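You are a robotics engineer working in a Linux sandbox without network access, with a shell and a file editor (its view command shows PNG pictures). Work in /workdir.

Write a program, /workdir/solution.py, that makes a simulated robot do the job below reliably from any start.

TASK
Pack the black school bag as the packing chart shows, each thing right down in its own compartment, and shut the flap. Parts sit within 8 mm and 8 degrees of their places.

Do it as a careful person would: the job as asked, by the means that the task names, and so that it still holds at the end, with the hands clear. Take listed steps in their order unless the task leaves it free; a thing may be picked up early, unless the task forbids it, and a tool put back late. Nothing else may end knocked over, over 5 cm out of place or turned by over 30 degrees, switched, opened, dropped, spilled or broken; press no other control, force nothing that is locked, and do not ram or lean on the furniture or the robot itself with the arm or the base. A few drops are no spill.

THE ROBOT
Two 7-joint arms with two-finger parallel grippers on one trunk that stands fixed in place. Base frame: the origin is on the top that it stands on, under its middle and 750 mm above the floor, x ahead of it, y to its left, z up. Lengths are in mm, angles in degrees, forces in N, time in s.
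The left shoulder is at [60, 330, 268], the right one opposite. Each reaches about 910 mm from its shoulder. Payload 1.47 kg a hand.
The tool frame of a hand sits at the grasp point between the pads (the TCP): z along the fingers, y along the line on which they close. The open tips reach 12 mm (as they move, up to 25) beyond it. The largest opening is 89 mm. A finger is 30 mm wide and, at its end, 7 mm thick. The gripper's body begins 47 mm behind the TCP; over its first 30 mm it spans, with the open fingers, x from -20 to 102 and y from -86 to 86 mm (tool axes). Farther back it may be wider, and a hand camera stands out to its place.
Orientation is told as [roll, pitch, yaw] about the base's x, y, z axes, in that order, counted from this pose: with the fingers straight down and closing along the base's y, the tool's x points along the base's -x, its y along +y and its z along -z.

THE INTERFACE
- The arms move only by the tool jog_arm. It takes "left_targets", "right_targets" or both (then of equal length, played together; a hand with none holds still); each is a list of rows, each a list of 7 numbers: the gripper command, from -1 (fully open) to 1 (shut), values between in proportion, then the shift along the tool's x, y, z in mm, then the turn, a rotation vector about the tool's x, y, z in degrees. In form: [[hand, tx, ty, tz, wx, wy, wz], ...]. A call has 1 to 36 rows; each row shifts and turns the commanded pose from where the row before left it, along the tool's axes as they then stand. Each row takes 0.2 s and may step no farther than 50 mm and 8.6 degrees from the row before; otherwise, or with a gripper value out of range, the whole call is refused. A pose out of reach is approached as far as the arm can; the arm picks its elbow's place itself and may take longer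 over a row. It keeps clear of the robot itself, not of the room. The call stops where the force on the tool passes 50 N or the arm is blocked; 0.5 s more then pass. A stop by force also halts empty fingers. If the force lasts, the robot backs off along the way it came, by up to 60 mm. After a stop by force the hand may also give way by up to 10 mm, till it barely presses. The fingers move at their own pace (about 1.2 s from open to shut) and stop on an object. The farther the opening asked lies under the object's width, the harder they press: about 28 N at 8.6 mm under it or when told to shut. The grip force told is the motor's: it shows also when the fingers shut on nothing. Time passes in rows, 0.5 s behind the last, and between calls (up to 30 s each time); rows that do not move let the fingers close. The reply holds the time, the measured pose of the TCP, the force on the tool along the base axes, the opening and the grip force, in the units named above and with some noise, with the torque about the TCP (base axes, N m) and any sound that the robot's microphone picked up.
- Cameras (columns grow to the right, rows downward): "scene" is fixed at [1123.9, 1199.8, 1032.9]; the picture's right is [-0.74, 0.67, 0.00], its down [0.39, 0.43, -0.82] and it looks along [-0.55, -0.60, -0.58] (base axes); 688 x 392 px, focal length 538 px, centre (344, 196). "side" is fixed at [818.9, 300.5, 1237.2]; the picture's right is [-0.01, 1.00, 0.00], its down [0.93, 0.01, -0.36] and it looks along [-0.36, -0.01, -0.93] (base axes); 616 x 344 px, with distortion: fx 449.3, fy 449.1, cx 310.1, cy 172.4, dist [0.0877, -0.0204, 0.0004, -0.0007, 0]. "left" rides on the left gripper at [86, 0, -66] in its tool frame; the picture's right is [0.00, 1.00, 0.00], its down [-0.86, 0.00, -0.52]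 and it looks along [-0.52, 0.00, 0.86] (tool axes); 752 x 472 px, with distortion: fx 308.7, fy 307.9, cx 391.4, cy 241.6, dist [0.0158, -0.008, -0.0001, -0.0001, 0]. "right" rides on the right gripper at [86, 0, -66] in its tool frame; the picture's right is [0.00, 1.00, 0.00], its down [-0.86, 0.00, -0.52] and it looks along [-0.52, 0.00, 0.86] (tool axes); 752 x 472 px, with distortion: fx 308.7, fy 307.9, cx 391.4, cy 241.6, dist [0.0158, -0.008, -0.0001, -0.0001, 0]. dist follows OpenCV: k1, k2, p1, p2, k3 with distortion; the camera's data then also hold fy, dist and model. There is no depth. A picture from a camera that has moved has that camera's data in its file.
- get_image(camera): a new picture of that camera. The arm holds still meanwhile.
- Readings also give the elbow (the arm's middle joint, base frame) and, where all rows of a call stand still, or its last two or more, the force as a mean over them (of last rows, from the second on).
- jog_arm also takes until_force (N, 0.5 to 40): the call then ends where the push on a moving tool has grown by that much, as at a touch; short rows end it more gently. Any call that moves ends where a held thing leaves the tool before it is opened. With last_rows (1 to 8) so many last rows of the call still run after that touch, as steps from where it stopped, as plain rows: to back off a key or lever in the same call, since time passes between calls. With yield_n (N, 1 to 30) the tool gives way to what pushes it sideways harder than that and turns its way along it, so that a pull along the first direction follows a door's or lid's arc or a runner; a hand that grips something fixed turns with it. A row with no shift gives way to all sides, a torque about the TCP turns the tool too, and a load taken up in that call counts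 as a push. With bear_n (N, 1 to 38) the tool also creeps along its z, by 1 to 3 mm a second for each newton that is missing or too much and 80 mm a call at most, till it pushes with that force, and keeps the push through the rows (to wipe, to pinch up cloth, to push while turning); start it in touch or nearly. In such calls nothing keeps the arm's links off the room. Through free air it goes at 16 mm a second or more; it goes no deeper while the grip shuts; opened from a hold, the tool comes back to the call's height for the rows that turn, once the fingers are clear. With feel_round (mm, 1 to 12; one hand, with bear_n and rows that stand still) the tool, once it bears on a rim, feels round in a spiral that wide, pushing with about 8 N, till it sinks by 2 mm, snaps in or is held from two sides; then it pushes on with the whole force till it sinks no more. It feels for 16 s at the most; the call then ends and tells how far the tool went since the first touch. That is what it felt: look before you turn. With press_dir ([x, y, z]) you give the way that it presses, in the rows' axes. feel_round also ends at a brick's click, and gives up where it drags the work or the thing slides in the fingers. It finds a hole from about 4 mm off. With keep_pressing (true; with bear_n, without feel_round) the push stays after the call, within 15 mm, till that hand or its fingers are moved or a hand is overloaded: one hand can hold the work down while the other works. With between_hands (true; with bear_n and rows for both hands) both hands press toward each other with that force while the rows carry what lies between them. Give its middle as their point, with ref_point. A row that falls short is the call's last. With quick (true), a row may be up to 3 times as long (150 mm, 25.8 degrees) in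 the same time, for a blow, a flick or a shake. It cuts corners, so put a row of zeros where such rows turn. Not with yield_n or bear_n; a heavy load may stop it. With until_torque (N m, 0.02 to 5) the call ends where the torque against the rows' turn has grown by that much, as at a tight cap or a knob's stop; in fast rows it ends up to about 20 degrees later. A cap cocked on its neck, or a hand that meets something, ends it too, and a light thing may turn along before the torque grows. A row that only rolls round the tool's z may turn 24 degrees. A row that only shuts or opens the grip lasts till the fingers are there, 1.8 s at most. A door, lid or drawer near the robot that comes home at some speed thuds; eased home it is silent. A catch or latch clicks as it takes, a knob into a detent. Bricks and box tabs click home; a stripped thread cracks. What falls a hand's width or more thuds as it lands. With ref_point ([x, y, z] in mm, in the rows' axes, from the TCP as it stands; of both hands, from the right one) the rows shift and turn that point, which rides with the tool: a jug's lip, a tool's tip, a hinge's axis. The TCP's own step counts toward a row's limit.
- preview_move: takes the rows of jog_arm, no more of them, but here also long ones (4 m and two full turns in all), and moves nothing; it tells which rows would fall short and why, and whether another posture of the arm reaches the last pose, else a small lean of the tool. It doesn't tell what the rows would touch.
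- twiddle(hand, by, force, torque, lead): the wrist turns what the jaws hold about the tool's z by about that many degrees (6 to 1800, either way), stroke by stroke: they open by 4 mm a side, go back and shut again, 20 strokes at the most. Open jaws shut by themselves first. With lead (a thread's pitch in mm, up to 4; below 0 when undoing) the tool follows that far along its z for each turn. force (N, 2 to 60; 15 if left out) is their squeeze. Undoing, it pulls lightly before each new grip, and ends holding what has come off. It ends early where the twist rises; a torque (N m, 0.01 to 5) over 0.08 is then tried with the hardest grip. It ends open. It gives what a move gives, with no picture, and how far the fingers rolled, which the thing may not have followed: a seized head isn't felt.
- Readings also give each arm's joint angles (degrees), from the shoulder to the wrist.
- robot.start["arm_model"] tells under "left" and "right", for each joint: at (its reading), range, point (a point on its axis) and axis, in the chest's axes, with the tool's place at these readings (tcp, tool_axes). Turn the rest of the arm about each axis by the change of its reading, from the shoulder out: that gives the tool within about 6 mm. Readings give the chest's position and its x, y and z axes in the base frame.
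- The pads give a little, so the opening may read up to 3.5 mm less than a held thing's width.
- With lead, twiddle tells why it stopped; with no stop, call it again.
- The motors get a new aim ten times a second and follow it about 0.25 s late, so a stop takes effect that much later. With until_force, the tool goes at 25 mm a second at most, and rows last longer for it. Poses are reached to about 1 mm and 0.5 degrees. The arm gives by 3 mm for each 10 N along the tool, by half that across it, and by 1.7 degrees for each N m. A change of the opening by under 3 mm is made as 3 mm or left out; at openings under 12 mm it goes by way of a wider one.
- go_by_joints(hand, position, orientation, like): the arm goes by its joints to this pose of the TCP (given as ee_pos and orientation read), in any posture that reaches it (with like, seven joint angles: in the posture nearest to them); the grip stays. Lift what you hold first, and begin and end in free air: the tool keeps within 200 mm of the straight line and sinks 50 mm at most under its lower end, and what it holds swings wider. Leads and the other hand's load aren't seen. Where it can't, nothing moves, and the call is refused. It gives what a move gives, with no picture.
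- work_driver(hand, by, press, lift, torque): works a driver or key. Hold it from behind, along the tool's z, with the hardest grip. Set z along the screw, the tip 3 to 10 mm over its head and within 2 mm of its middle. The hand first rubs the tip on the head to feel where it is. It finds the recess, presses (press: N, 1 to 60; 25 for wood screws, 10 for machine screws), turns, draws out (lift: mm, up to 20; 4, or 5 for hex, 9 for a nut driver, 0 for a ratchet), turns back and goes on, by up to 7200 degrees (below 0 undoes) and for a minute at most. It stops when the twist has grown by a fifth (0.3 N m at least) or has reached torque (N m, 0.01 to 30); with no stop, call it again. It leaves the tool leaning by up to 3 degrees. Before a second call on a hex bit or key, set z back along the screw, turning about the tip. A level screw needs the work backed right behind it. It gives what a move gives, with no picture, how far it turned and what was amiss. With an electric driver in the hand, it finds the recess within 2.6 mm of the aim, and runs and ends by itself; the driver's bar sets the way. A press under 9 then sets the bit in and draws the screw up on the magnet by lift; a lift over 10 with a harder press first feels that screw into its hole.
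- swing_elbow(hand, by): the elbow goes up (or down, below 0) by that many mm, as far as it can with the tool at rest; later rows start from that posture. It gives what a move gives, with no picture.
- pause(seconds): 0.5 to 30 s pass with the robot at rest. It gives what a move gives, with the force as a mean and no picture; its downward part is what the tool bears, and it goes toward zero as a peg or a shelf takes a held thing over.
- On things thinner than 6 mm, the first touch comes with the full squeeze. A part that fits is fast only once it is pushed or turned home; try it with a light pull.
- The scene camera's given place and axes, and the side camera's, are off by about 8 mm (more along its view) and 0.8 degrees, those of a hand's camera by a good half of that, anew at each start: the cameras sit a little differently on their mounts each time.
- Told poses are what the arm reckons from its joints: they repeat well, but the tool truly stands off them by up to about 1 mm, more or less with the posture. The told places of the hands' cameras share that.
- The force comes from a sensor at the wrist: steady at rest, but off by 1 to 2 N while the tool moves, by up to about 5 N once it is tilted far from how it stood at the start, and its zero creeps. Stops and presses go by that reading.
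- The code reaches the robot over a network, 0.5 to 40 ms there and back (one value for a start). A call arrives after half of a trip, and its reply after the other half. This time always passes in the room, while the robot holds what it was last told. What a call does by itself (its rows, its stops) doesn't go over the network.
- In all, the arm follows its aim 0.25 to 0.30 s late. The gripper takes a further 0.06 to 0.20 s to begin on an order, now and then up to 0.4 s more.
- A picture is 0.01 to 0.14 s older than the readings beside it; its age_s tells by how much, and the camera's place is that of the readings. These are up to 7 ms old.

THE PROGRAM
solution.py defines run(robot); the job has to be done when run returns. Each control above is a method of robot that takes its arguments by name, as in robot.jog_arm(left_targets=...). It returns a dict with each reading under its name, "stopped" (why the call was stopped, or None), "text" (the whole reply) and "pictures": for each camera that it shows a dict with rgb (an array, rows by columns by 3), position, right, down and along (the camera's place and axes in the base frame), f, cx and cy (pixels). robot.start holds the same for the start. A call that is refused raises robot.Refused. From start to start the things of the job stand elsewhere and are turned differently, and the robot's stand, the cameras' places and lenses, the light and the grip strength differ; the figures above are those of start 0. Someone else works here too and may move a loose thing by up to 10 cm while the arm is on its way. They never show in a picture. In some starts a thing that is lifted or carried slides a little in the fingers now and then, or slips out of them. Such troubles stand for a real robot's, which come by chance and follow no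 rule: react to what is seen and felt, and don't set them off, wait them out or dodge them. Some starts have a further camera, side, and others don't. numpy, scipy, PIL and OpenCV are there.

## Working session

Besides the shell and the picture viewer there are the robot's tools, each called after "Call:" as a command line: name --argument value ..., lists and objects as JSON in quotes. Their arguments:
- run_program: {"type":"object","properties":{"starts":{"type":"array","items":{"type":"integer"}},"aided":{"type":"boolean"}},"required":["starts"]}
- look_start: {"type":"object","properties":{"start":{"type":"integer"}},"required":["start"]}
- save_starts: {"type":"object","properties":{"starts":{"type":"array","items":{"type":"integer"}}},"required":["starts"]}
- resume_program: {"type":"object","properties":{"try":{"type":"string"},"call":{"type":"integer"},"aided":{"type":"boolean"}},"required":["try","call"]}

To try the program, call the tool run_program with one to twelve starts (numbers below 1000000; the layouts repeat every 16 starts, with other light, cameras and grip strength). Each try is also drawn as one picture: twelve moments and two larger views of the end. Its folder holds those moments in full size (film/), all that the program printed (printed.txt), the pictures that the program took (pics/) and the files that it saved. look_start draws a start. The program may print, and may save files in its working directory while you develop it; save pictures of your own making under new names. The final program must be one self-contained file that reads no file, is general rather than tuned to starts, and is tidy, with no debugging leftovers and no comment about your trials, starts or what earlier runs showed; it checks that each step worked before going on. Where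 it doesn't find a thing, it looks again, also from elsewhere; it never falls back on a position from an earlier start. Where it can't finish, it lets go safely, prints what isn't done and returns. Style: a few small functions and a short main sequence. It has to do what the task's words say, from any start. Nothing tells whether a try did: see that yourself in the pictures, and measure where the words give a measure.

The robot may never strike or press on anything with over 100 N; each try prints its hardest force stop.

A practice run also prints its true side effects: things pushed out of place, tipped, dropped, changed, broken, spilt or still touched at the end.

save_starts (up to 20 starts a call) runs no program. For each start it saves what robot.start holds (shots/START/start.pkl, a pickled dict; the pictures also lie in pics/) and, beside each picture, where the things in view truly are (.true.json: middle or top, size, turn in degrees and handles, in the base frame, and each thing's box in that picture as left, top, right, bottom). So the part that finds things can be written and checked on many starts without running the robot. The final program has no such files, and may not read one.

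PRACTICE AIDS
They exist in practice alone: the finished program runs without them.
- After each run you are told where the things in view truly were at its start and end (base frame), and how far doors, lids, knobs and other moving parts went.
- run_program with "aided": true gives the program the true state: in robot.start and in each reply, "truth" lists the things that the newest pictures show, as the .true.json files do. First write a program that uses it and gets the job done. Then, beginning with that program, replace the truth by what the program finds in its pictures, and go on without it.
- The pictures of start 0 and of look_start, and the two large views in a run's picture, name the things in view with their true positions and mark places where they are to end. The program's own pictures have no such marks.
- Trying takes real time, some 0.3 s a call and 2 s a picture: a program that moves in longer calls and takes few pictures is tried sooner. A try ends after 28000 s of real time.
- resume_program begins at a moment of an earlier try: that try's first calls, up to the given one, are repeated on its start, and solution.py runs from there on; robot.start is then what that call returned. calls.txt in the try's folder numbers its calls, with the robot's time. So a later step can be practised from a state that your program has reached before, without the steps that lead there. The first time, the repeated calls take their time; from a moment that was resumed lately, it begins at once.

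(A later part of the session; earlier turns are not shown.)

Call:
run_program --starts '[240,241,242,243,244,245,246,247]'

```text
start 240: the program ran to its end; ended at 504 s after 296 calls; force stops 0; side effects: none; picture: runs/063_start240/film.png
truly, at the start (base frame, mm): school bag middle [340.0, 228.0, 87.0], turned 89.0 degrees; frosted document case middle [277.0, -102.0, 89.0], turned 91.0 degrees; white magazine middle [325.0, -101.0, 86.0], turned 91.0 degrees; beige reading book middle [373.0, -100.0, 83.0], turned 91.0 degrees; green exercise book middle [421.0, -99.0, 80.0], turned 91.0 degrees; red dictionary middle [336.0, 499.0, 54.0], turned 91.0 degrees; small pencil tin middle [469.0, -98.0, 88.0], turned 91.0 degrees; small teal flask middle [270.0, 571.0, 82.0], turned 91.0 degrees; flowered pencil case middle [416.0, 509.0, 20.0], turned -179.0 degrees; school bag flap middle [202.0, 229.0, 240.0], turned to 150.0 degrees (shut 0.0, open 150.0); book rack middle [373.0, -100.0, 28.0], turned 91.0 degrees; school things tray middle [351.0, 514.0, 6.0], turned 91.0 degrees
truly, at the end (base frame, mm): school bag middle [340.0, 228.0, 87.0], turned 89.0 degrees; frosted document case middle [295.0, 195.0, 87.0], turned 89.0 degrees; white magazine middle [317.0, 196.0, 84.0], turned 90.0 degrees; beige reading book middle [339.0, 195.0, 81.0], turned 89.0 degrees; green exercise book middle [363.0, 195.0, 78.0], turned 89.0 degrees; red dictionary middle [394.0, 148.0, 90.0], turned 89.0 degrees; small pencil tin middle [398.0, 269.0, 86.0], turned 89.0 degrees; small teal flask middle [316.0, 348.0, 84.0], turned 115.0 degrees; flowered pencil case middle [373.0, 346.0, 85.0], turned 90.0 degrees; school bag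 flap middle [380.0, 227.0, 162.0], turned to -0.0 degrees (shut 0.0, open 150.0); book rack middle [373.0, -100.0, 28.0], turned 91.0 degrees; school things tray middle [351.0, 514.0, 6.0], turned 91.0 degrees
truly, parts that move: school bag flap turns from 0 (shut) to 150 (open) degrees: 150 at the start, -0 to 150 on the way, -0 at the end
Done.

start 241: the program ran to its end; ended at 540 s after 323 calls; force stops 0; side effects: none; picture: runs/063_start241/film.png
truly, at the start (base frame, mm): school bag middle [329.0, 214.0, 87.0], turned 88.0 degrees; frosted document case middle [276.0, -94.0, 89.0], turned 78.0 degrees; white magazine middle [323.0, -104.0, 86.0], turned 78.0 degrees; beige reading book middle [369.0, -114.0, 83.0], turned 78.0 degrees; green exercise book middle [416.0, -124.0, 80.0], turned 78.0 degrees; red dictionary middle [361.0, 490.0, 54.0], turned 93.0 degrees; small pencil tin middle [463.0, -134.0, 88.0], turned 78.0 degrees; small teal flask middle [292.0, 559.0, 82.0], turned 93.0 degrees; flowered pencil case middle [441.0, 503.0, 20.0], turned -177.0 degrees; school bag flap middle [191.0, 219.0, 240.0], turned to 150.0 degrees (shut 0.0, open 150.0); book rack middle [369.0, -114.0, 28.0], turned 78.0 degrees; school things tray middle [375.0, 506.0, 6.0], turned 93.0 degrees
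truly, at the end (base frame, mm): school bag middle [329.0, 214.0, 87.0], turned 88.0 degrees; frosted document case middle [283.0, 182.0, 87.0], turned 88.0 degrees; white magazine middle [306.0, 182.0, 84.0], turned 88.0 degrees; beige reading book middle [328.0, 183.0, 81.0], turned 88.0 degrees; green exercise book middle [352.0, 182.0, 78.0], turned 88.0 degrees; red dictionary middle [384.0, 135.0, 90.0], turned 88.0 degrees; small pencil tin middle [386.0, 253.0, 86.0], turned 88.0 degrees; small teal flask middle [307.0, 336.0, 84.0], turned 88.0 degrees; flowered pencil case middle [364.0, 332.0, 85.0], turned 87.0 degrees; school bag flap middle [370.0, 213.0, 162.0], turned to -0.0 degrees (shut 0.0, open 150.0); book rack middle [369.0, -114.0, 28.0], turned 78.0 degrees; school things tray middle [375.0, 506.0, 6.0], turned 93.0 degrees
truly, parts that move: school bag flap turns from 0 (shut) to 150 (open) degrees: 150 at the start, -0 to 150 on the way, -0 at the end
pack: the teal flask is not in the fingers
Done.

start 242: the program ran to its end; ended at 582 s after 337 calls; force stops 0; side effects: none; picture: runs/063_start242/film.png
truly, at the start (base frame, mm): school bag middle [463.0, 211.0, 97.0], turned 85.0 degrees; frosted document case middle [296.0, -112.0, 89.0], turned 74.0 degrees; white magazine middle [343.0, -125.0, 86.0], turned 74.0 degrees; beige reading book middle [389.0, -138.0, 83.0], turned 74.0 degrees; green exercise book middle [435.0, -151.0, 80.0], turned 74.0 degrees; red dictionary middle [408.0, 500.0, 54.0], turned 87.0 degrees; small pencil tin middle [481.0, -164.0, 88.0], turned 74.0 degrees; small teal flask middle [347.0, 577.0, 82.0], turned 87.0 degrees; flowered pencil case middle [488.0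, 505.0, 20.0], turned 177.0 degrees; school bag flap middle [265.0, 228.0, 41.0], turned to 149.9 degrees (shut 0.0, open 150.0); book rack middle [389.0, -138.0, 28.0], turned 74.0 degrees
truly, at the end (base frame, mm): school bag middle [364.0, 203.0, 87.0], turned 85.0 degrees; frosted document case middle [316.0, 173.0, 87.0], turned 84.0 degrees; white magazine middle [338.0, 173.0, 84.0], turned 84.0 degrees; beige reading book middle [362.0, 172.0, 81.0], turned 85.0 degrees; green exercise book middle [384.0, 168.0, 78.0], turned 85.0 degrees; red dictionary middle [412.0, 120.0, 90.0], turned 84.0 degrees; small pencil tin middle [423.0, 241.0, 86.0], turned 85.0 degrees; small teal flask middle [352.0, 323.0, 84.0], turned 121.0 degrees; flowered pencil case middle [406.0, 318.0, 85.0], turned 84.0 degrees; school bag flap middle [404.0, 199.0, 162.0], turned to -0.0 degrees (shut 0.0, open 150.0); book rack middle [389.0, -138.0, 28.0], turned 74.0 degrees; school things tray middle [423.0, 514.0, 6.0], turned 87.0 degrees
truly, parts that move: school bag flap turns from 0 (shut) to 150 (open) degrees: 149.9 at the start, -0 to 150 on the way, -0 at the end
Done.

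start 243: the program ran to its end; ended at 500 s after 296 calls; force stops 0; side effects: none; picture: runs/063_start243/film.png
truly, at the start (base frame, mm): school bag middle [349.0, 210.0, 87.0], turned 85.0 degrees; frosted document case middle [284.0, -143.0, 89.0], turned 99.0 degrees; white magazine middle [331.0, -136.0, 86.0], turned 99.0 degrees; beige reading book middle [379.0, -128.0, 83.0], turned 99.0 degrees; green exercise book middle [426.0, -121.0, 80.0], turned 99.0 degrees; red dictionary middle [338.0, 507.0, 54.0], turned 97.0 degrees; small pencil tin middle [473.0, -113.0, 88.0], turned 99.0 degrees; small teal flask middle [265.0, 572.0, 82.0], turned 97.0 degrees; flowered pencil case middle [417.0, 525.0, 20.0], turned -173.0 degrees; school bag flap middle [211.0, 222.0, 240.0], turned to 150.0 degrees (shut 0.0, open 150.0); school things tray middle [351.0, 524.0, 6.0], turned 97.0 degrees; book rack middle [379.0, -128.0, 28.0], turned 99.0 degrees
truly, at the end (base frame, mm): school bag middle [349.0, 210.0, 87.0], turned 85.0 degrees; frosted document case middle [301.0, 182.0, 87.0], turned 85.0 degrees; white magazine middle [322.0, 179.0, 84.0], turned 85.0 degrees; beige reading book middle [345.0, 178.0, 81.0], turned 84.0 degrees; green exercise book middle [369.0, 176.0, 78.0], turned 84.0 degrees; red dictionary middle [395.0, 127.0, 90.0], turned 84.0 degrees; small pencil tin middle [409.0, 246.0, 86.0], turned 85.0 degrees; small teal flask middle [335.0, 333.0, 84.0], turned 166.0 degrees; flowered pencil case middle [391.0, 328.0, 85.0], turned 84.0 degrees; school bag flap middle [389.0, 206.0, 162.0], turned to -0.0 degrees (shut 0.0, open 150.0); book rack middle [379.0, -128.0, 28.0], turned 99.0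 degrees; school things tray middle [351.0, 523.0, 6.0], turned 97.0 degrees
truly, parts that move: school bag flap turns from 0 (shut) to 150 (open) degrees: 150 at the start, -0 to 150 on the way, -0 at the end
Done.

start 244: the program ran to its end; ended at 608 s after 348 calls; force stops 0; side effects: none; picture: runs/063_start244/film.png
truly, at the start (base frame, mm): school bag middle [306.0, 202.0, 87.0], turned 78.0 degrees; frosted document case middle [274.0, -124.0, 89.0], turned 85.0 degrees; white magazine middle [322.0, -128.0, 86.0], turned 85.0 degrees; beige reading book middle [370.0, -132.0, 83.0], turned 85.0 degrees; green exercise book middle [418.0, -136.0, 80.0], turned 85.0 degrees; red dictionary middle [360.0, 500.0, 54.0], turned 90.0 degrees; small pencil tin middle [465.0, -139.0, 88.0], turned 85.0 degrees; small teal flask middle [295.0, 573.0, 82.0], turned 90.0 degrees; flowered pencil case middle [440.0, 509.0, 20.0], turned 180.0 degrees; school bag flap middle [171.0, 231.0, 240.0], turned to 150.0 degrees (shut 0.0, open 150.0); book rack middle [370.0, -132.0, 28.0], turned 85.0 degrees; school things tray middle [375.0, 515.0, 6.0], turned 90.0 degrees
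truly, at the end (base frame, mm): school bag middle [306.0, 202.0, 87.0], turned 78.0 degrees; frosted document case middle [257.0, 181.0, 87.0], turned 77.0 degrees; white magazine middle [276.0, 173.0, 84.0], turned 78.0 degrees; beige reading book middle [300.0, 169.0, 81.0], turned 78.0 degrees; green exercise book middle [321.0, 166.0, 78.0], turned 78.0 degrees; red dictionary middle [345.0, 113.0, 90.0], turned 78.0 degrees; small pencil tin middle [372.0, 232.0, 86.0], turned 78.0 degrees; small teal flask middle [305.0, 326.0, 84.0], turned 134.0 degrees; flowered pencil case middle [361.0, 311.0, 85.0], turned 78.0 degrees; school bag flap middle [346.0, 193.0, 162.0], turned to -0.0 degrees (shut 0.0, open 150.0); book rack middle [370.0, -132.0, 28.0], turned 85.0 degrees; school things tray middle [375.0, 515.0, 6.0], turned 90.0 degrees
truly, parts that move: school bag flap turns from 0 (shut) to 150 (open) degrees: 150 at the start, -0 to 150 on the way, -0 at the end
pack: the red dictionary is not in the fingers
pack: the green exercise book is not in the fingers
Done.

start 245: the program ran to its end; ended at 575 s after 326 calls; force stops 0; side effects: none; picture: runs/063_start245/film.png
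truly, at the start (base frame, mm): school bag middle [338.0, 192.0, 87.0], turned 102.0 degrees; frosted document case middle [283.0, -139.0, 89.0], turned 89.0 degrees; white magazine middle [331.0, -139.0, 86.0], turned 89.0 degrees; beige reading book middle [379.0, -139.0, 83.0], turned 89.0 degrees; green exercise book middle [427.0, -140.0, 80.0], turned 89.0 degrees; red dictionary middle [359.0, 487.0, 54.0], turned 89.0 degrees; small pencil tin middle [475.0, -140.0, 88.0], turned 89.0 degrees; small teal flask middle [295.0, 562.0, 82.0], turned 89.0 degrees; flowered pencil case middle [439.0, 495.0, 20.0], turned 179.0 degrees; school bag flap middle [203.0, 164.0, 240.0], turned to 150.0 degrees (shut 0.0, open 150.0); book rack middle [379.0, -139.0, 28.0], turned 89.0 degrees; school things tray middle [374.0, 502.0, 6.0], turned 89.0 degrees
truly, at the end (base frame, mm): school bag middle [368.0, 194.0, 87.0], turned 101.0 degrees; frosted document case middle [332.0, 155.0, 87.0], turned 102.0 degrees; white magazine middle [353.0, 158.0, 84.0], turned 102.0 degrees; beige reading book middle [377.0, 163.0, 81.0], turned 101.0 degrees; green exercise book middle [397.0, 167.0, 78.0], turned 101.0 degrees; red dictionary middle [438.0, 130.0, 90.0], turned 102.0 degrees; small pencil tin middle [417.0, 248.0, 86.0], turned 102.0 degrees; small teal flask middle [319.0, 308.0, 84.0], turned 147.0 degrees; flowered pencil case middle [375.0, 319.0, 85.0], turned 101.0 degrees; school bag flap middle [408.0, 202.0, 162.0], turned to -0.0 degrees (shut 0.0, open 150.0); book rack middle [379.0, -139.0, 28.0], turned 89.0 degrees; school things tray middle [374.0, 502.0, 6.0], turned 89.0 degrees
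truly, parts that move: school bag flap turns from 0 (shut) to 150 (open) degrees: 150 at the start, -0 to 150 on the way, -0 at the end
Done.

start 246: the program ran to its end; ended at 494 s after 296 calls; force stops 0; side effects: none; picture: runs/063_start246/film.png
truly, at the start (base frame, mm): school bag middle [329.0, 211.0, 87.0], turned 89.0 degrees; frosted document case middle [282.0, -138.0, 89.0], turned 96.0 degrees; white magazine middle [330.0, -133.0, 86.0], turned 96.0 degrees; beige reading book middle [378.0, -128.0, 83.0], turned 96.0 degrees; green exercise book middle [426.0, -123.0, 80.0], turned 96.0 degrees; red dictionary middle [344.0, 498.0, 54.0], turned 98.0 degrees; small pencil tin middle [473.0, -118.0, 88.0], turned 96.0 degrees; small teal flask middle [269.0, 561.0, 82.0], turned 98.0 degrees; flowered pencil case middle [422.0, 519.0, 20.0], turned -172.0 degrees; school bag flap middle [191.0, 213.0, 240.0], turned to 150.0 degrees (shut 0.0, open 150.0); school things tray middle [357.0, 515.0, 6.0], turned 98.0 degrees; book rack middle [378.0, -128.0, 28.0], turned 96.0 degrees
truly, at the end (base frame, mm): school bag middle [329.0, 211.0, 87.0], turned 89.0 degrees; frosted document case middle [284.0, 181.0, 87.0], turned 88.0 degrees; white magazine middle [305.0, 177.0, 84.0], turned 89.0 degrees; beige reading book middle [329.0, 178.0, 81.0], turned 89.0 degrees; green exercise book middle [351.0, 177.0, 78.0], turned 89.0 degrees; red dictionary middle [383.0, 132.0, 90.0], turned 89.0 degrees; small pencil tin middle [387.0, 253.0, 86.0], turned 89.0 degrees; small teal flask middle [304.0, 331.0, 84.0], turned 132.0 degrees; flowered pencil case middle [361.0, 330.0, 85.0], turned 88.0 degrees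; school bag flap middle [369.0, 210.0, 162.0], turned to -0.0 degrees (shut 0.0, open 150.0); book rack middle [378.0, -128.0, 28.0], turned 96.0 degrees; school things tray middle [357.0, 515.0, 6.0], turned 98.0 degrees
truly, parts that move: school bag flap turns from 0 (shut) to 150 (open) degrees: 150 at the start, -0 to 150 on the way, -0 at the end
Done.

start 247: the program ran to its end; ended at 488 s after 295 calls; force stops 0; side effects: none; picture: runs/063_start247/film.png
truly, at the start (base frame, mm): school bag middle [336.0, 214.0, 87.0], turned 89.0 degrees; frosted document case middle [276.0, -139.0, 89.0], turned 103.0 degrees; white magazine middle [323.0, -129.0, 86.0], turned 103.0 degrees; beige reading book middle [370.0, -118.0, 83.0], turned 103.0 degrees; green exercise book middle [417.0, -108.0, 80.0], turned 103.0 degrees; red dictionary middle [357.0, 490.0, 54.0], turned 94.0 degrees; small pencil tin middle [464.0, -97.0, 88.0], turned 103.0 degrees; small teal flask middle [288.0, 559.0, 82.0], turned 94.0 degrees; flowered pencil case middle [436.0, 504.0, 20.0], turned -176.0 degrees; school bag flap middle [198.0, 217.0, 240.0], turned to 150.0 degrees (shut 0.0, open 150.0); school things tray middle [371.0, 506.0, 6.0], turned 94.0 degrees; book rack middle [370.0, -118.0, 28.0], turned 103.0 degrees
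truly, at the end (base frame, mm): school bag middle [336.0, 214.0, 87.0], turned 89.0 degrees; frosted document case middle [290.0, 183.0, 87.0], turned 89.0 degrees; white magazine middle [314.0, 181.0, 84.0], turned 89.0 degrees; beige reading book middle [335.0, 182.0, 81.0], turned 88.0 degrees; green exercise book middle [358.0, 181.0, 78.0], turned 89.0 degrees; red dictionary middle [390.0, 134.0, 90.0], turned 88.0 degrees; small pencil tin middle [393.0, 256.0, 86.0], turned 89.0 degrees; small teal flask middle [314.0, 334.0, 84.0], turned 152.0 degrees; flowered pencil case middle [370.0, 333.0, 85.0], turned 88.0 degrees; school bag flap middle [377.0, 213.0, 162.0], turned to -0.0 degrees (shut 0.0, open 150.0); book rack middle [370.0, -118.0, 28.0], turned 103.0 degrees; school things tray middle [371.0, 506.0, 6.0], turned 94.0 degrees
truly, parts that move: school bag flap turns from 0 (shut) to 150 (open) degrees: 150 at the start, -0 to 150 on the way, -0 at the end
Done.
```

Call:
run_program --starts '[248,249,250,251,252,253,254,255]'

```text
start 248: the program ran to its end; ended at 505 s after 296 calls; force stops 0; side effects: none; picture: runs/064_start248/film.png
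truly, at the start (base frame, mm): school bag middle [341.0, 187.0, 87.0], turned 91.0 degrees; frosted document case middle [253.0, -129.0, 89.0], turned 81.0 degrees; white magazine middle [300.0, -137.0, 86.0], turned 81.0 degrees; beige reading book middle [347.0, -144.0, 83.0], turned 81.0 degrees; green exercise book middle [395.0, -152.0, 80.0], turned 81.0 degrees; red dictionary middle [357.0, 500.0, 54.0], turned 88.0 degrees; small pencil tin middle [442.0, -160.0, 88.0], turned 81.0 degrees; small teal flask middle [294.0, 575.0, 82.0], turned 88.0 degrees; flowered pencil case middle [437.0, 506.0, 20.0], turned 178.0 degrees; school bag flap middle [203.0, 185.0, 240.0], turned to 150.0 degrees (shut 0.0, open 150.0); book rack middle [347.0, -144.0, 28.0], turned 81.0 degrees; school things tray middle [372.0, 514.0, 6.0], turned 88.0 degrees
truly, at the end (base frame, mm): school bag middle [341.0, 187.0, 87.0], turned 91.0 degrees; frosted document case middle [298.0, 154.0, 87.0], turned 92.0 degrees; white magazine middle [321.0, 155.0, 84.0], turned 91.0 degrees; beige reading book middle [343.0, 155.0, 81.0], turned 91.0 degrees; green exercise book middle [365.0, 156.0, 78.0], turned 91.0 degrees; red dictionary middle [397.0, 110.0, 90.0], turned 90.0 degrees; small pencil tin middle [399.0, 231.0, 86.0], turned 91.0 degrees; small teal flask middle [316.0, 307.0, 84.0], turned 172.0 degrees; flowered pencil case middle [371.0, 306.0, 85.0], turned 91.0 degrees; school bag flap middle [382.0, 188.0, 162.0], turned to -0.0 degrees (shut 0.0, open 150.0); book rack middle [347.0, -144.0, 28.0], turned 81.0 degrees; school things tray middle [372.0, 514.0, 6.0], turned 88.0 degrees
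truly, parts that move: school bag flap turns from 0 (shut) to 150 (open) degrees: 150 at the start, -0 to 150 on the way, -0 at the end
Done.

start 249: the program ran to its end; ended at 504 s after 295 calls; force stops 0; side effects: none; picture: runs/064_start249/film.png
truly, at the start (base frame, mm): school bag middle [332.0, 223.0, 87.0], turned 84.0 degrees; frosted document case middle [284.0, -132.0, 89.0], turned 99.0 degrees; white magazine middle [332.0, -125.0, 86.0], turned 99.0 degrees; beige reading book middle [379.0, -118.0, 83.0], turned 99.0 degrees; green exercise book middle [427.0, -111.0, 80.0], turned 99.0 degrees; red dictionary middle [350.0, 507.0, 54.0], turned 88.0 degrees; small pencil tin middle [474.0, -103.0, 88.0], turned 99.0 degrees; small teal flask middle [287.0, 582.0, 82.0], turned 88.0 degrees; flowered pencil case middle [430.0, 513.0, 20.0], turned 178.0 degrees; book rack middle [379.0, -118.0, 28.0], turned 99.0 degrees; school things tray middle [365.0, 521.0, 6.0], turned 88.0 degrees
truly, at the end (base frame, mm): school bag middle [334.0, 224.0, 87.0], turned 84.0 degrees; frosted document case middle [285.0, 196.0, 87.0], turned 84.0 degrees; white magazine middle [308.0, 192.0, 84.0], turned 85.0 degrees; beige reading book middle [331.0, 191.0, 81.0], turned 84.0 degrees; green exercise book middle [354.0, 187.0, 78.0], turned 84.0 degrees; red dictionary middle [382.0, 140.0, 90.0], turned 84.0 degrees; small pencil tin middle [394.0, 260.0, 86.0], turned 84.0 degrees; small teal flask middle [321.0, 345.0, 84.0], turned 120.0 degrees; flowered pencil case middle [378.0, 338.0, 85.0], turned 85.0 degrees; school bag flap middle [374.0, 220.0, 162.0], turned to -0.0 degrees (shut 0.0, open 150.0);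 book rack middle [379.0, -118.0, 28.0], turned 99.0 degrees; school things tray middle [365.0, 521.0, 6.0], turned 88.0 degrees
truly, parts that move: school bag flap turns from 0 (shut) to 150 (open) degrees: 150 at the start, -0 to 150 on the way, -0 at the end
Done.

start 250: the program ran to its end; ended at 519 s after 306 calls; force stops 0; side effects: none; picture: runs/064_start250/film.png
truly, at the start (base frame, mm): school bag middle [345.0, 197.0, 87.0], turned 83.0 degrees; frosted document case middle [273.0, -118.0, 89.0], turned 88.0 degrees; white magazine middle [321.0, -119.0, 86.0], turned 88.0 degrees; beige reading book middle [369.0, -121.0, 83.0], turned 88.0 degrees; green exercise book middle [417.0, -123.0, 80.0], turned 88.0 degrees; red dictionary middle [358.0, 494.0, 54.0], turned 87.0 degrees; small pencil tin middle [465.0, -124.0, 88.0], turned 88.0 degrees; small teal flask middle [297.0, 570.0, 82.0], turned 87.0 degrees; flowered pencil case middle [438.0, 499.0, 20.0], turned 177.0 degrees; school bag flap middle [208.0, 215.0, 240.0], turned to 150.0 degrees (shut 0.0, open 150.0); book rack middle [369.0, -121.0, 28.0], turned 88.0 degrees; school things tray middle [374.0, 508.0, 6.0], turned 87.0 degrees
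truly, at the end (base frame, mm): school bag middle [345.0, 197.0, 87.0], turned 83.0 degrees; frosted document case middle [296.0, 169.0, 87.0], turned 83.0 degrees; white magazine middle [319.0, 165.0, 84.0], turned 83.0 degrees; beige reading book middle [341.0, 164.0, 81.0], turned 83.0 degrees; green exercise book middle [363.0, 160.0, 78.0], turned 84.0 degrees; red dictionary middle [392.0, 112.0, 90.0], turned 83.0 degrees; small pencil tin middle [404.0, 230.0, 86.0], turned 84.0 degrees; small teal flask middle [334.0, 317.0, 84.0], turned 138.0 degrees; flowered pencil case middle [390.0, 309.0, 85.0], turned 84.0 degrees; school bag flap middle [385.0, 192.0, 162.0], turned to -0.0 degrees (shut 0.0, open 150.0); book rack middle [369.0, -121.0, 28.0], turned 88.0 degrees; school things tray middle [374.0, 508.0, 6.0], turned 87.0 degrees
truly, parts that move: school bag flap turns from 0 (shut) to 150 (open) degrees: 150 at the start, -0 to 150 on the way, -0 at the end
shut_flap: the flap is not shut
Done.

start 251: the program ran to its end; ended at 499 s after 296 calls; force stops 0; side effects: none; picture: runs/064_start251/film.png
truly, at the start (base frame, mm): school bag middle [323.0, 205.0, 87.0], turned 85.0 degrees; frosted document case middle [283.0, -134.0, 89.0], turned 95.0 degrees; white magazine middle [330.0, -129.0, 86.0], turned 95.0 degrees; beige reading book middle [378.0, -124.0, 83.0], turned 95.0 degrees; green exercise book middle [426.0, -120.0, 80.0], turned 95.0 degrees; red dictionary middle [354.0, 491.0, 54.0], turned 85.0 degrees; small pencil tin middle [474.0, -115.0, 88.0], turned 95.0 degrees; small teal flask middle [295.0, 569.0, 82.0], turned 85.0 degrees; flowered pencil case middle [434.0, 493.0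, 20.0], turned 175.0 degrees; school bag flap middle [185.0, 216.0, 240.0], turned to 150.0 degrees (shut 0.0, open 150.0); book rack middle [378.0, -124.0, 28.0], turned 95.0 degrees
truly, at the end (base frame, mm): school bag middle [323.0, 205.0, 87.0], turned 85.0 degrees; frosted document case middle [276.0, 176.0, 87.0], turned 85.0 degrees; white magazine middle [298.0, 173.0, 84.0], turned 85.0 degrees; beige reading book middle [319.0, 172.0, 81.0], turned 85.0 degrees; green exercise book middle [343.0, 169.0, 78.0], turned 86.0 degrees; red dictionary middle [373.0, 122.0, 90.0], turned 85.0 degrees; small pencil tin middle [383.0, 242.0, 86.0], turned 85.0 degrees; small teal flask middle [310.0, 327.0, 84.0], turned 132.0 degrees; flowered pencil case middle [364.0, 321.0, 85.0], turned 85.0 degrees; school bag flap middle [363.0, 202.0, 162.0], turned to -0.0 degrees (shut 0.0, open 150.0); book rack middle [378.0, -124.0, 28.0], turned 95.0 degrees; school things tray middle [370.0, 505.0, 6.0], turned 85.0 degrees
truly, parts that move: school bag flap turns from 0 (shut) to 150 (open) degrees: 150 at the start, -0 to 150 on the way, -0 at the end
Done.

start 252: the program ran to its end; ended at 639 s after 349 calls; force stops 0; side effects: none; picture: runs/064_start252/film.png
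truly, at the start (base frame, mm): school bag middle [351.0, 198.0, 87.0], turned 103.0 degrees; frosted document case middle [278.0, -123.0, 89.0], turned 80.0 degrees; white magazine middle [325.0, -131.0, 86.0], turned 80.0 degrees; beige reading book middle [372.0, -139.0, 83.0], turned 80.0 degrees; green exercise book middle [419.0, -148.0, 80.0], turned 80.0 degrees; red dictionary middle [360.0, 506.0, 54.0], turned 94.0 degrees; small pencil tin middle [467.0, -156.0, 88.0], turned 80.0 degrees; small teal flask middle [290.0, 574.0, 82.0], turned 94.0 degrees; flowered pencil case middle [439.0, 520.0, 20.0], turned -176.0 degrees; school bag flap middle [217.0, 165.0, 240.0], turned to 150.0 degrees (shut 0.0, open 150.0); book rack middle [372.0, -139.0, 28.0], turned 80.0 degrees; school things tray middle [374.0, 522.0, 6.0], turned 94.0 degrees
truly, at the end (base frame, mm): school bag middle [381.0, 198.0, 87.0], turned 104.0 degrees; frosted document case middle [348.0, 156.0, 87.0], turned 104.0 degrees; white magazine middle [369.0, 159.0, 84.0], turned 105.0 degrees; beige reading book middle [391.0, 168.0, 81.0], turned 104.0 degrees; green exercise book middle [411.0, 172.0, 78.0], turned 104.0 degrees; red dictionary middle [454.0, 136.0, 90.0], turned 104.0 degrees; small pencil tin middle [426.0, 252.0, 86.0], turned 104.0 degrees; small teal flask middle [327.0, 309.0, 84.0], turned 161.0 degrees; flowered pencil case middle [383.0, 320.0, 85.0], turned 104.0 degrees; school bag flap middle [421.0, 208.0, 162.0], turned to -0.0 degrees (shut 0.0, open 150.0); book rack middle [372.0, -139.0, 28.0], turned 80.0 degrees; school things tray middle [374.0, 522.0, 6.0], turned 94.0 degrees
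truly, parts that move: school bag flap turns from 0 (shut) to 150 (open) degrees: 150 at the start, -0 to 150 on the way, -0 at the end
pack: the flowered pencil case is not where it was seen
Done.

start 253: the program ran to its end; ended at 555 s after 320 calls; force stops 0; side effects: none; picture: runs/064_start253/film.png
truly, at the start (base frame, mm): school bag middle [357.0, 215.0, 87.0], turned 90.0 degrees; frosted document case middle [289.0, -154.0, 89.0], turned 106.0 degrees; white magazine middle [335.0, -141.0, 86.0], turned 106.0 degrees; beige reading book middle [381.0, -128.0, 83.0], turned 106.0 degrees; green exercise book middle [427.0, -114.0, 80.0], turned 106.0 degrees; red dictionary middle [351.0, 492.0, 54.0], turned 86.0 degrees; small pencil tin middle [473.0, -101.0, 88.0], turned 106.0 degrees; small teal flask middle [290.0, 569.0, 82.0], turned 86.0 degrees; flowered pencil case middle [431.0, 496.0, 20.0], turned 176.0 degrees; school bag flap middle [219.0, 216.0, 240.0], turned to 150.0 degrees (shut 0.0, open 150.0); school things tray middle [367.0, 506.0, 6.0], turned 86.0 degrees; book rack middle [381.0, -128.0, 28.0], turned 106.0 degrees
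truly, at the end (base frame, mm): school bag middle [357.0, 215.0, 87.0], turned 90.0 degrees; frosted document case middle [313.0, 183.0, 87.0], turned 90.0 degrees; white magazine middle [334.0, 182.0, 84.0], turned 90.0 degrees; beige reading book middle [355.0, 181.0, 81.0], turned 90.0 degrees; green exercise book middle [380.0, 183.0, 78.0], turned 90.0 degrees; red dictionary middle [412.0, 137.0, 90.0], turned 89.0 degrees; small pencil tin middle [414.0, 258.0, 86.0], turned 90.0 degrees; small teal flask middle [333.0, 334.0, 84.0], turned 135.0 degrees; flowered pencil case middle [388.0, 335.0, 85.0], turned 89.0 degrees; school bag flap middle [397.0, 215.0, 162.0], turned to -0.0 degrees (shut 0.0, open 150.0); book rack middle [381.0, -128.0, 28.0], turned 106.0 degrees; school things tray middle [367.0, 506.0, 6.0], turned 86.0 degrees
truly, parts that move: school bag flap turns from 0 (shut) to 150 (open) degrees: 150 at the start, -0 to 150 on the way, -0 at the end
pack: the pencil tin is not in the fingers
Done.

start 254: the program ran to its end; ended at 563 s after 315 calls; force stops 0; side effects: none; picture: runs/064_start254/film.png
truly, at the start (base frame, mm): school bag middle [359.0, 199.0, 87.0], turned 103.0 degrees; frosted document case middle [278.0, -139.0, 89.0], turned 90.0 degrees; white magazine middle [326.0, -139.0, 86.0], turned 90.0 degrees; beige reading book middle [374.0, -139.0, 83.0], turned 90.0 degrees; green exercise book middle [422.0, -140.0, 80.0], turned 90.0 degrees; red dictionary middle [347.0, 509.0, 54.0], turned 86.0 degrees; small pencil tin middle [470.0, -140.0, 88.0], turned 90.0 degrees; small teal flask middle [287.0, 586.0, 82.0], turned 86.0 degrees; flowered pencil case middle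 [427.0, 512.0, 20.0], turned 176.0 degrees; school bag flap middle [225.0, 167.0, 240.0], turned to 150.0 degrees (shut 0.0, open 150.0); book rack middle [374.0, -139.0, 28.0], turned 90.0 degrees; school things tray middle [363.0, 523.0, 6.0], turned 86.0 degrees
truly, at the end (base frame, mm): school bag middle [359.0, 200.0, 87.0], turned 103.0 degrees; frosted document case middle [324.0, 158.0, 87.0], turned 103.0 degrees; white magazine middle [346.0, 164.0, 84.0], turned 103.0 degrees; beige reading book middle [367.0, 169.0, 81.0], turned 103.0 degrees; green exercise book middle [390.0, 173.0, 78.0], turned 103.0 degrees; red dictionary middle [431.0, 136.0, 90.0], turned 103.0 degrees; small pencil tin middle [406.0, 253.0, 86.0], turned 103.0 degrees; small teal flask middle [306.0, 312.0, 84.0], turned -175.0 degrees; flowered pencil case middle [360.0, 325.0, 85.0], turned 103.0 degrees; school bag flap middle [399.0, 209.0, 162.0], turned to -0.0 degrees (shut 0.0, open 150.0); book rack middle [374.0, -139.0, 28.0], turned 90.0 degrees; school things tray middle [363.0, 523.0, 6.0], turned 86.0 degrees
truly, parts that move: school bag flap turns from 0 (shut) to 150 (open) degrees: 150 at the start, -0 to 150 on the way, -0 at the end
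pack: the flowered pencil case is not where it was seen
Done.

start 255: the program ran to its end; ended at 613 s after 346 calls; force stops 0; side effects: none; picture: runs/064_start255/film.png
truly, at the start (base frame, mm): school bag middle [353.0, 216.0, 87.0], turned 82.0 degrees; frosted document case middle [278.0, -139.0, 89.0], turned 87.0 degrees; white magazine middle [326.0, -141.0, 86.0], turned 87.0 degrees; beige reading book middle [374.0, -144.0, 83.0], turned 87.0 degrees; green exercise book middle [422.0, -146.0, 80.0], turned 87.0 degrees; red dictionary middle [360.0, 500.0, 54.0], turned 90.0 degrees; small pencil tin middle [470.0, -149.0, 88.0], turned 87.0 degrees; small teal flask middle [295.0, 573.0, 82.0], turned 90.0 degrees; flowered pencil case middle [440.0, 509.0, 20.0], turned -180.0 degrees; school bag flap middle [216.0, 234.0, 240.0], turned to 150.0 degrees (shut 0.0, open 150.0); book rack middle [374.0, -144.0, 28.0], turned 87.0 degrees; school things tray middle [375.0, 515.0, 6.0], turned 90.0 degrees
truly, at the end (base frame, mm): school bag middle [353.0, 216.0, 87.0], turned 82.0 degrees; frosted document case middle [306.0, 190.0, 87.0], turned 82.0 degrees; white magazine middle [327.0, 183.0, 84.0], turned 82.0 degrees; beige reading book middle [350.0, 186.0, 81.0], turned 83.0 degrees; green exercise book middle [370.0, 180.0, 78.0], turned 83.0 degrees; red dictionary middle [398.0, 132.0, 90.0], turned 82.0 degrees; small pencil tin middle [414.0, 251.0, 86.0], turned 82.0 degrees; small teal flask middle [342.0, 340.0, 84.0], turned 136.0 degrees; flowered pencil case middle [401.0, 331.0, 85.0], turned 83.0 degrees; school bag flap middle [393.0, 210.0, 162.0], turned to -0.0 degrees (shut 0.0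, open 150.0); book rack middle [374.0, -144.0, 28.0], turned 87.0 degrees; school things tray middle [375.0, 515.0, 6.0], turned 90.0 degrees
truly, parts that move: school bag flap turns from 0 (shut) to 150 (open) degrees: 150 at the start, -0 to 150 on the way, -0 at the end
pack: the teal flask is not in the fingers
pack: the document case is not in the fingers
Done.
```

```bash
cd /workdir && cmp solution.py solution_063.py && echo same && wc -l solution.py && python3 -m py_compile solution.py && cat err41.py | head -60 && ls runs | tail -20 && ls runs/064_start255
```

```text
same
1439 solution.py
import numpy as np
P=dict(doc=(-44.2,-33),white=(-21.7,-33),beige=(0.2,-33),green=(22.2,-33),dic=(56,-78.3),tin=(56.2,41.5),flask=(-25,119.7),fl=(30,119.7))
D={216:[(341,187,91),(297,153,91),(320,154,91),(342,154,91),(365,156,91),(398,110,91),(397,231,91),(313,308,None),(369,306,90)],
217:[(332,224,84),(285,197,84),(307,194,84),(329,191,84),(352,190,84),(381,141,84),(394,258,84),(317,346,None),(375,340,85)],
218:[(345,197,83),(297,172,83),(317,167,83),(342,166,83),(363,161,83),(390,113,82),(406,232,83),(333,321,None),(391,313,82)],
219:[(323,205,85),(278,173,85),(299,170,86),(321,169,86),(343,168,86),(373,123,86),(385,242,86),(307,325,None),(362,321,86)],
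220:[(381,198,103),(345,158,103),(366,161,103),(388,166,103),(409,172,103),(455,136,103),(428,253,102),(330,310,None),(386,322,102)],
221:[(357,215,90),(312,183,90),(335,180,90),(355,182,90),(379,183,90),(411,137,90),(413,257,90),(332,336,None),(388,333,90)],
222:[(359,200,103),(325,158,103),(347,163,103),(367,167,103),(390,174,103),(432,137,103),(404,253,103),(307,310,None),(362,324,103)],
223:[(353,216,82),(305,191,83),(326,186,83),(348,184,83),(371,179,82),(398,131,82),(413,250,83),(344,340,None),(399,330,83)]}
for s,r in D.items():
    b=r[0];a=np.radians(b[2]-90);R=np.array([[np.cos(a),-np.sin(a)],[np.sin(a),np.cos(a)]])
    print(s,' '.join(f"{k}:{np.linalg.norm(R.T@(np.array(x[:2])-b[:2])-p):.1f}/{0 if x[2] is None else x[2]-b[2]}" for (k,p),x in zip(P.items(),r[1:])))
062_start227
062_start229
062_start231
062_start237
063_start240
063_start241
063_start242
063_start243
063_start244
063_start245
063_start246
063_start247
064_start248
064_start249
064_start250
064_start251
064_start252
064_start253
064_start254
064_start255
calls.txt
film
film.png
pics
printed.txt
solution.py
```

View /workdir/runs/064_start255/film.png

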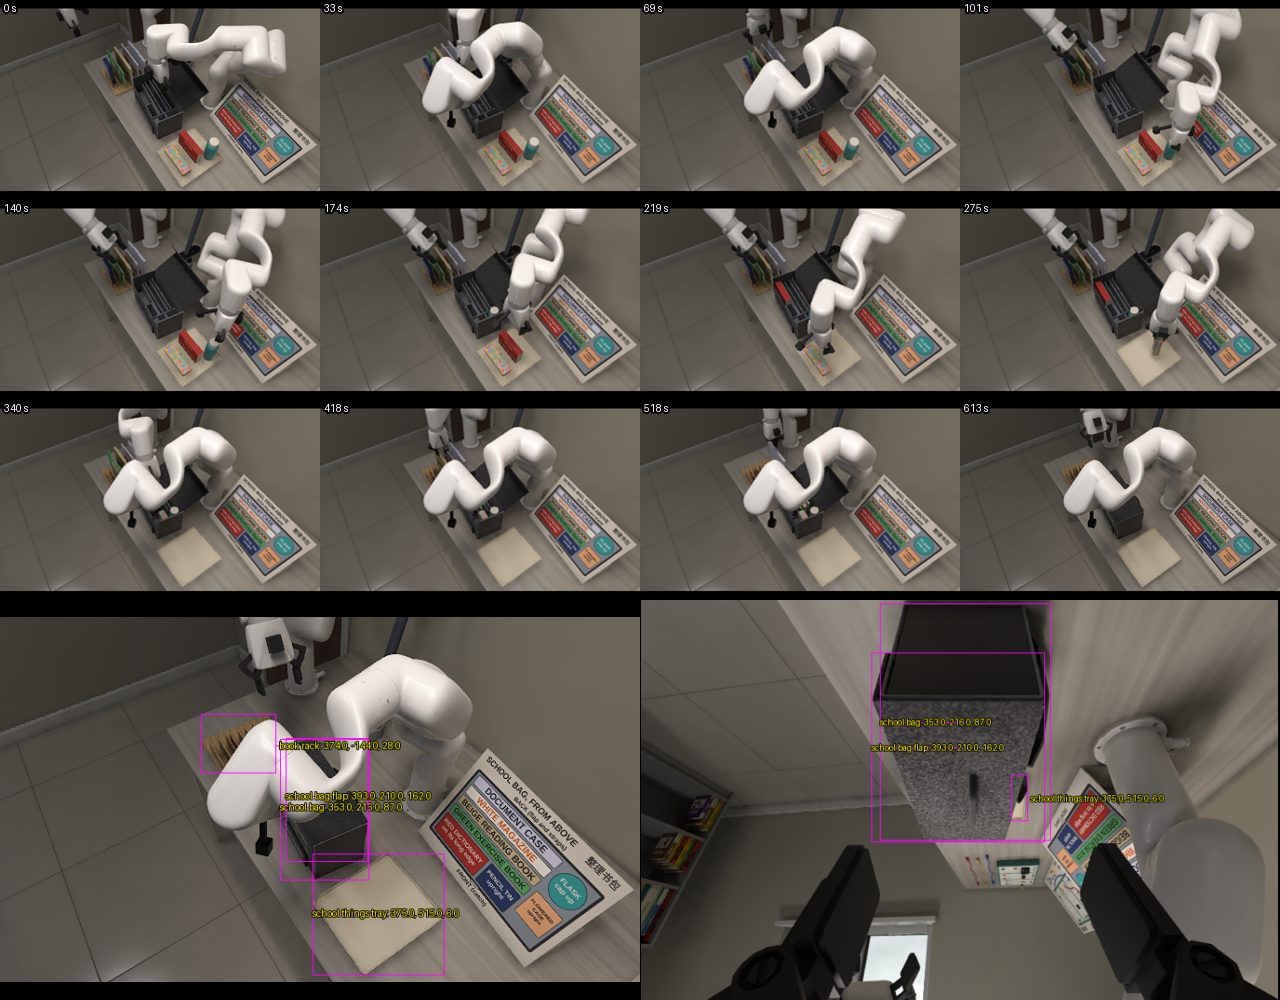

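```bash
cd /workdir && cat runs/064_start255/printed.txt | tail -30; ls runs/064_start255/pics | sed 's/.*\.//' | sort | uniq -c; ls runs/064_start255/pics | grep -i true | head; ls runs/064_start255/film; tail -3 runs/064_start255/calls.txt | cut -c1-300
```

```text
pack: the teal flask is not in the fingers
pack: the document case is not in the fingers
Done.
    119 json
    119 png
00_0s.png
01_33s.png
02_69s.png
03_101s.png
04_140s.png
05_174s.png
06_219s.png
07_275s.png
08_340s.png
09_418s.png
10_518s.png
11_613s.png
344 611.7 s jog_arm
345 613.2 s jog_arm
346 613.3 s get_image
```

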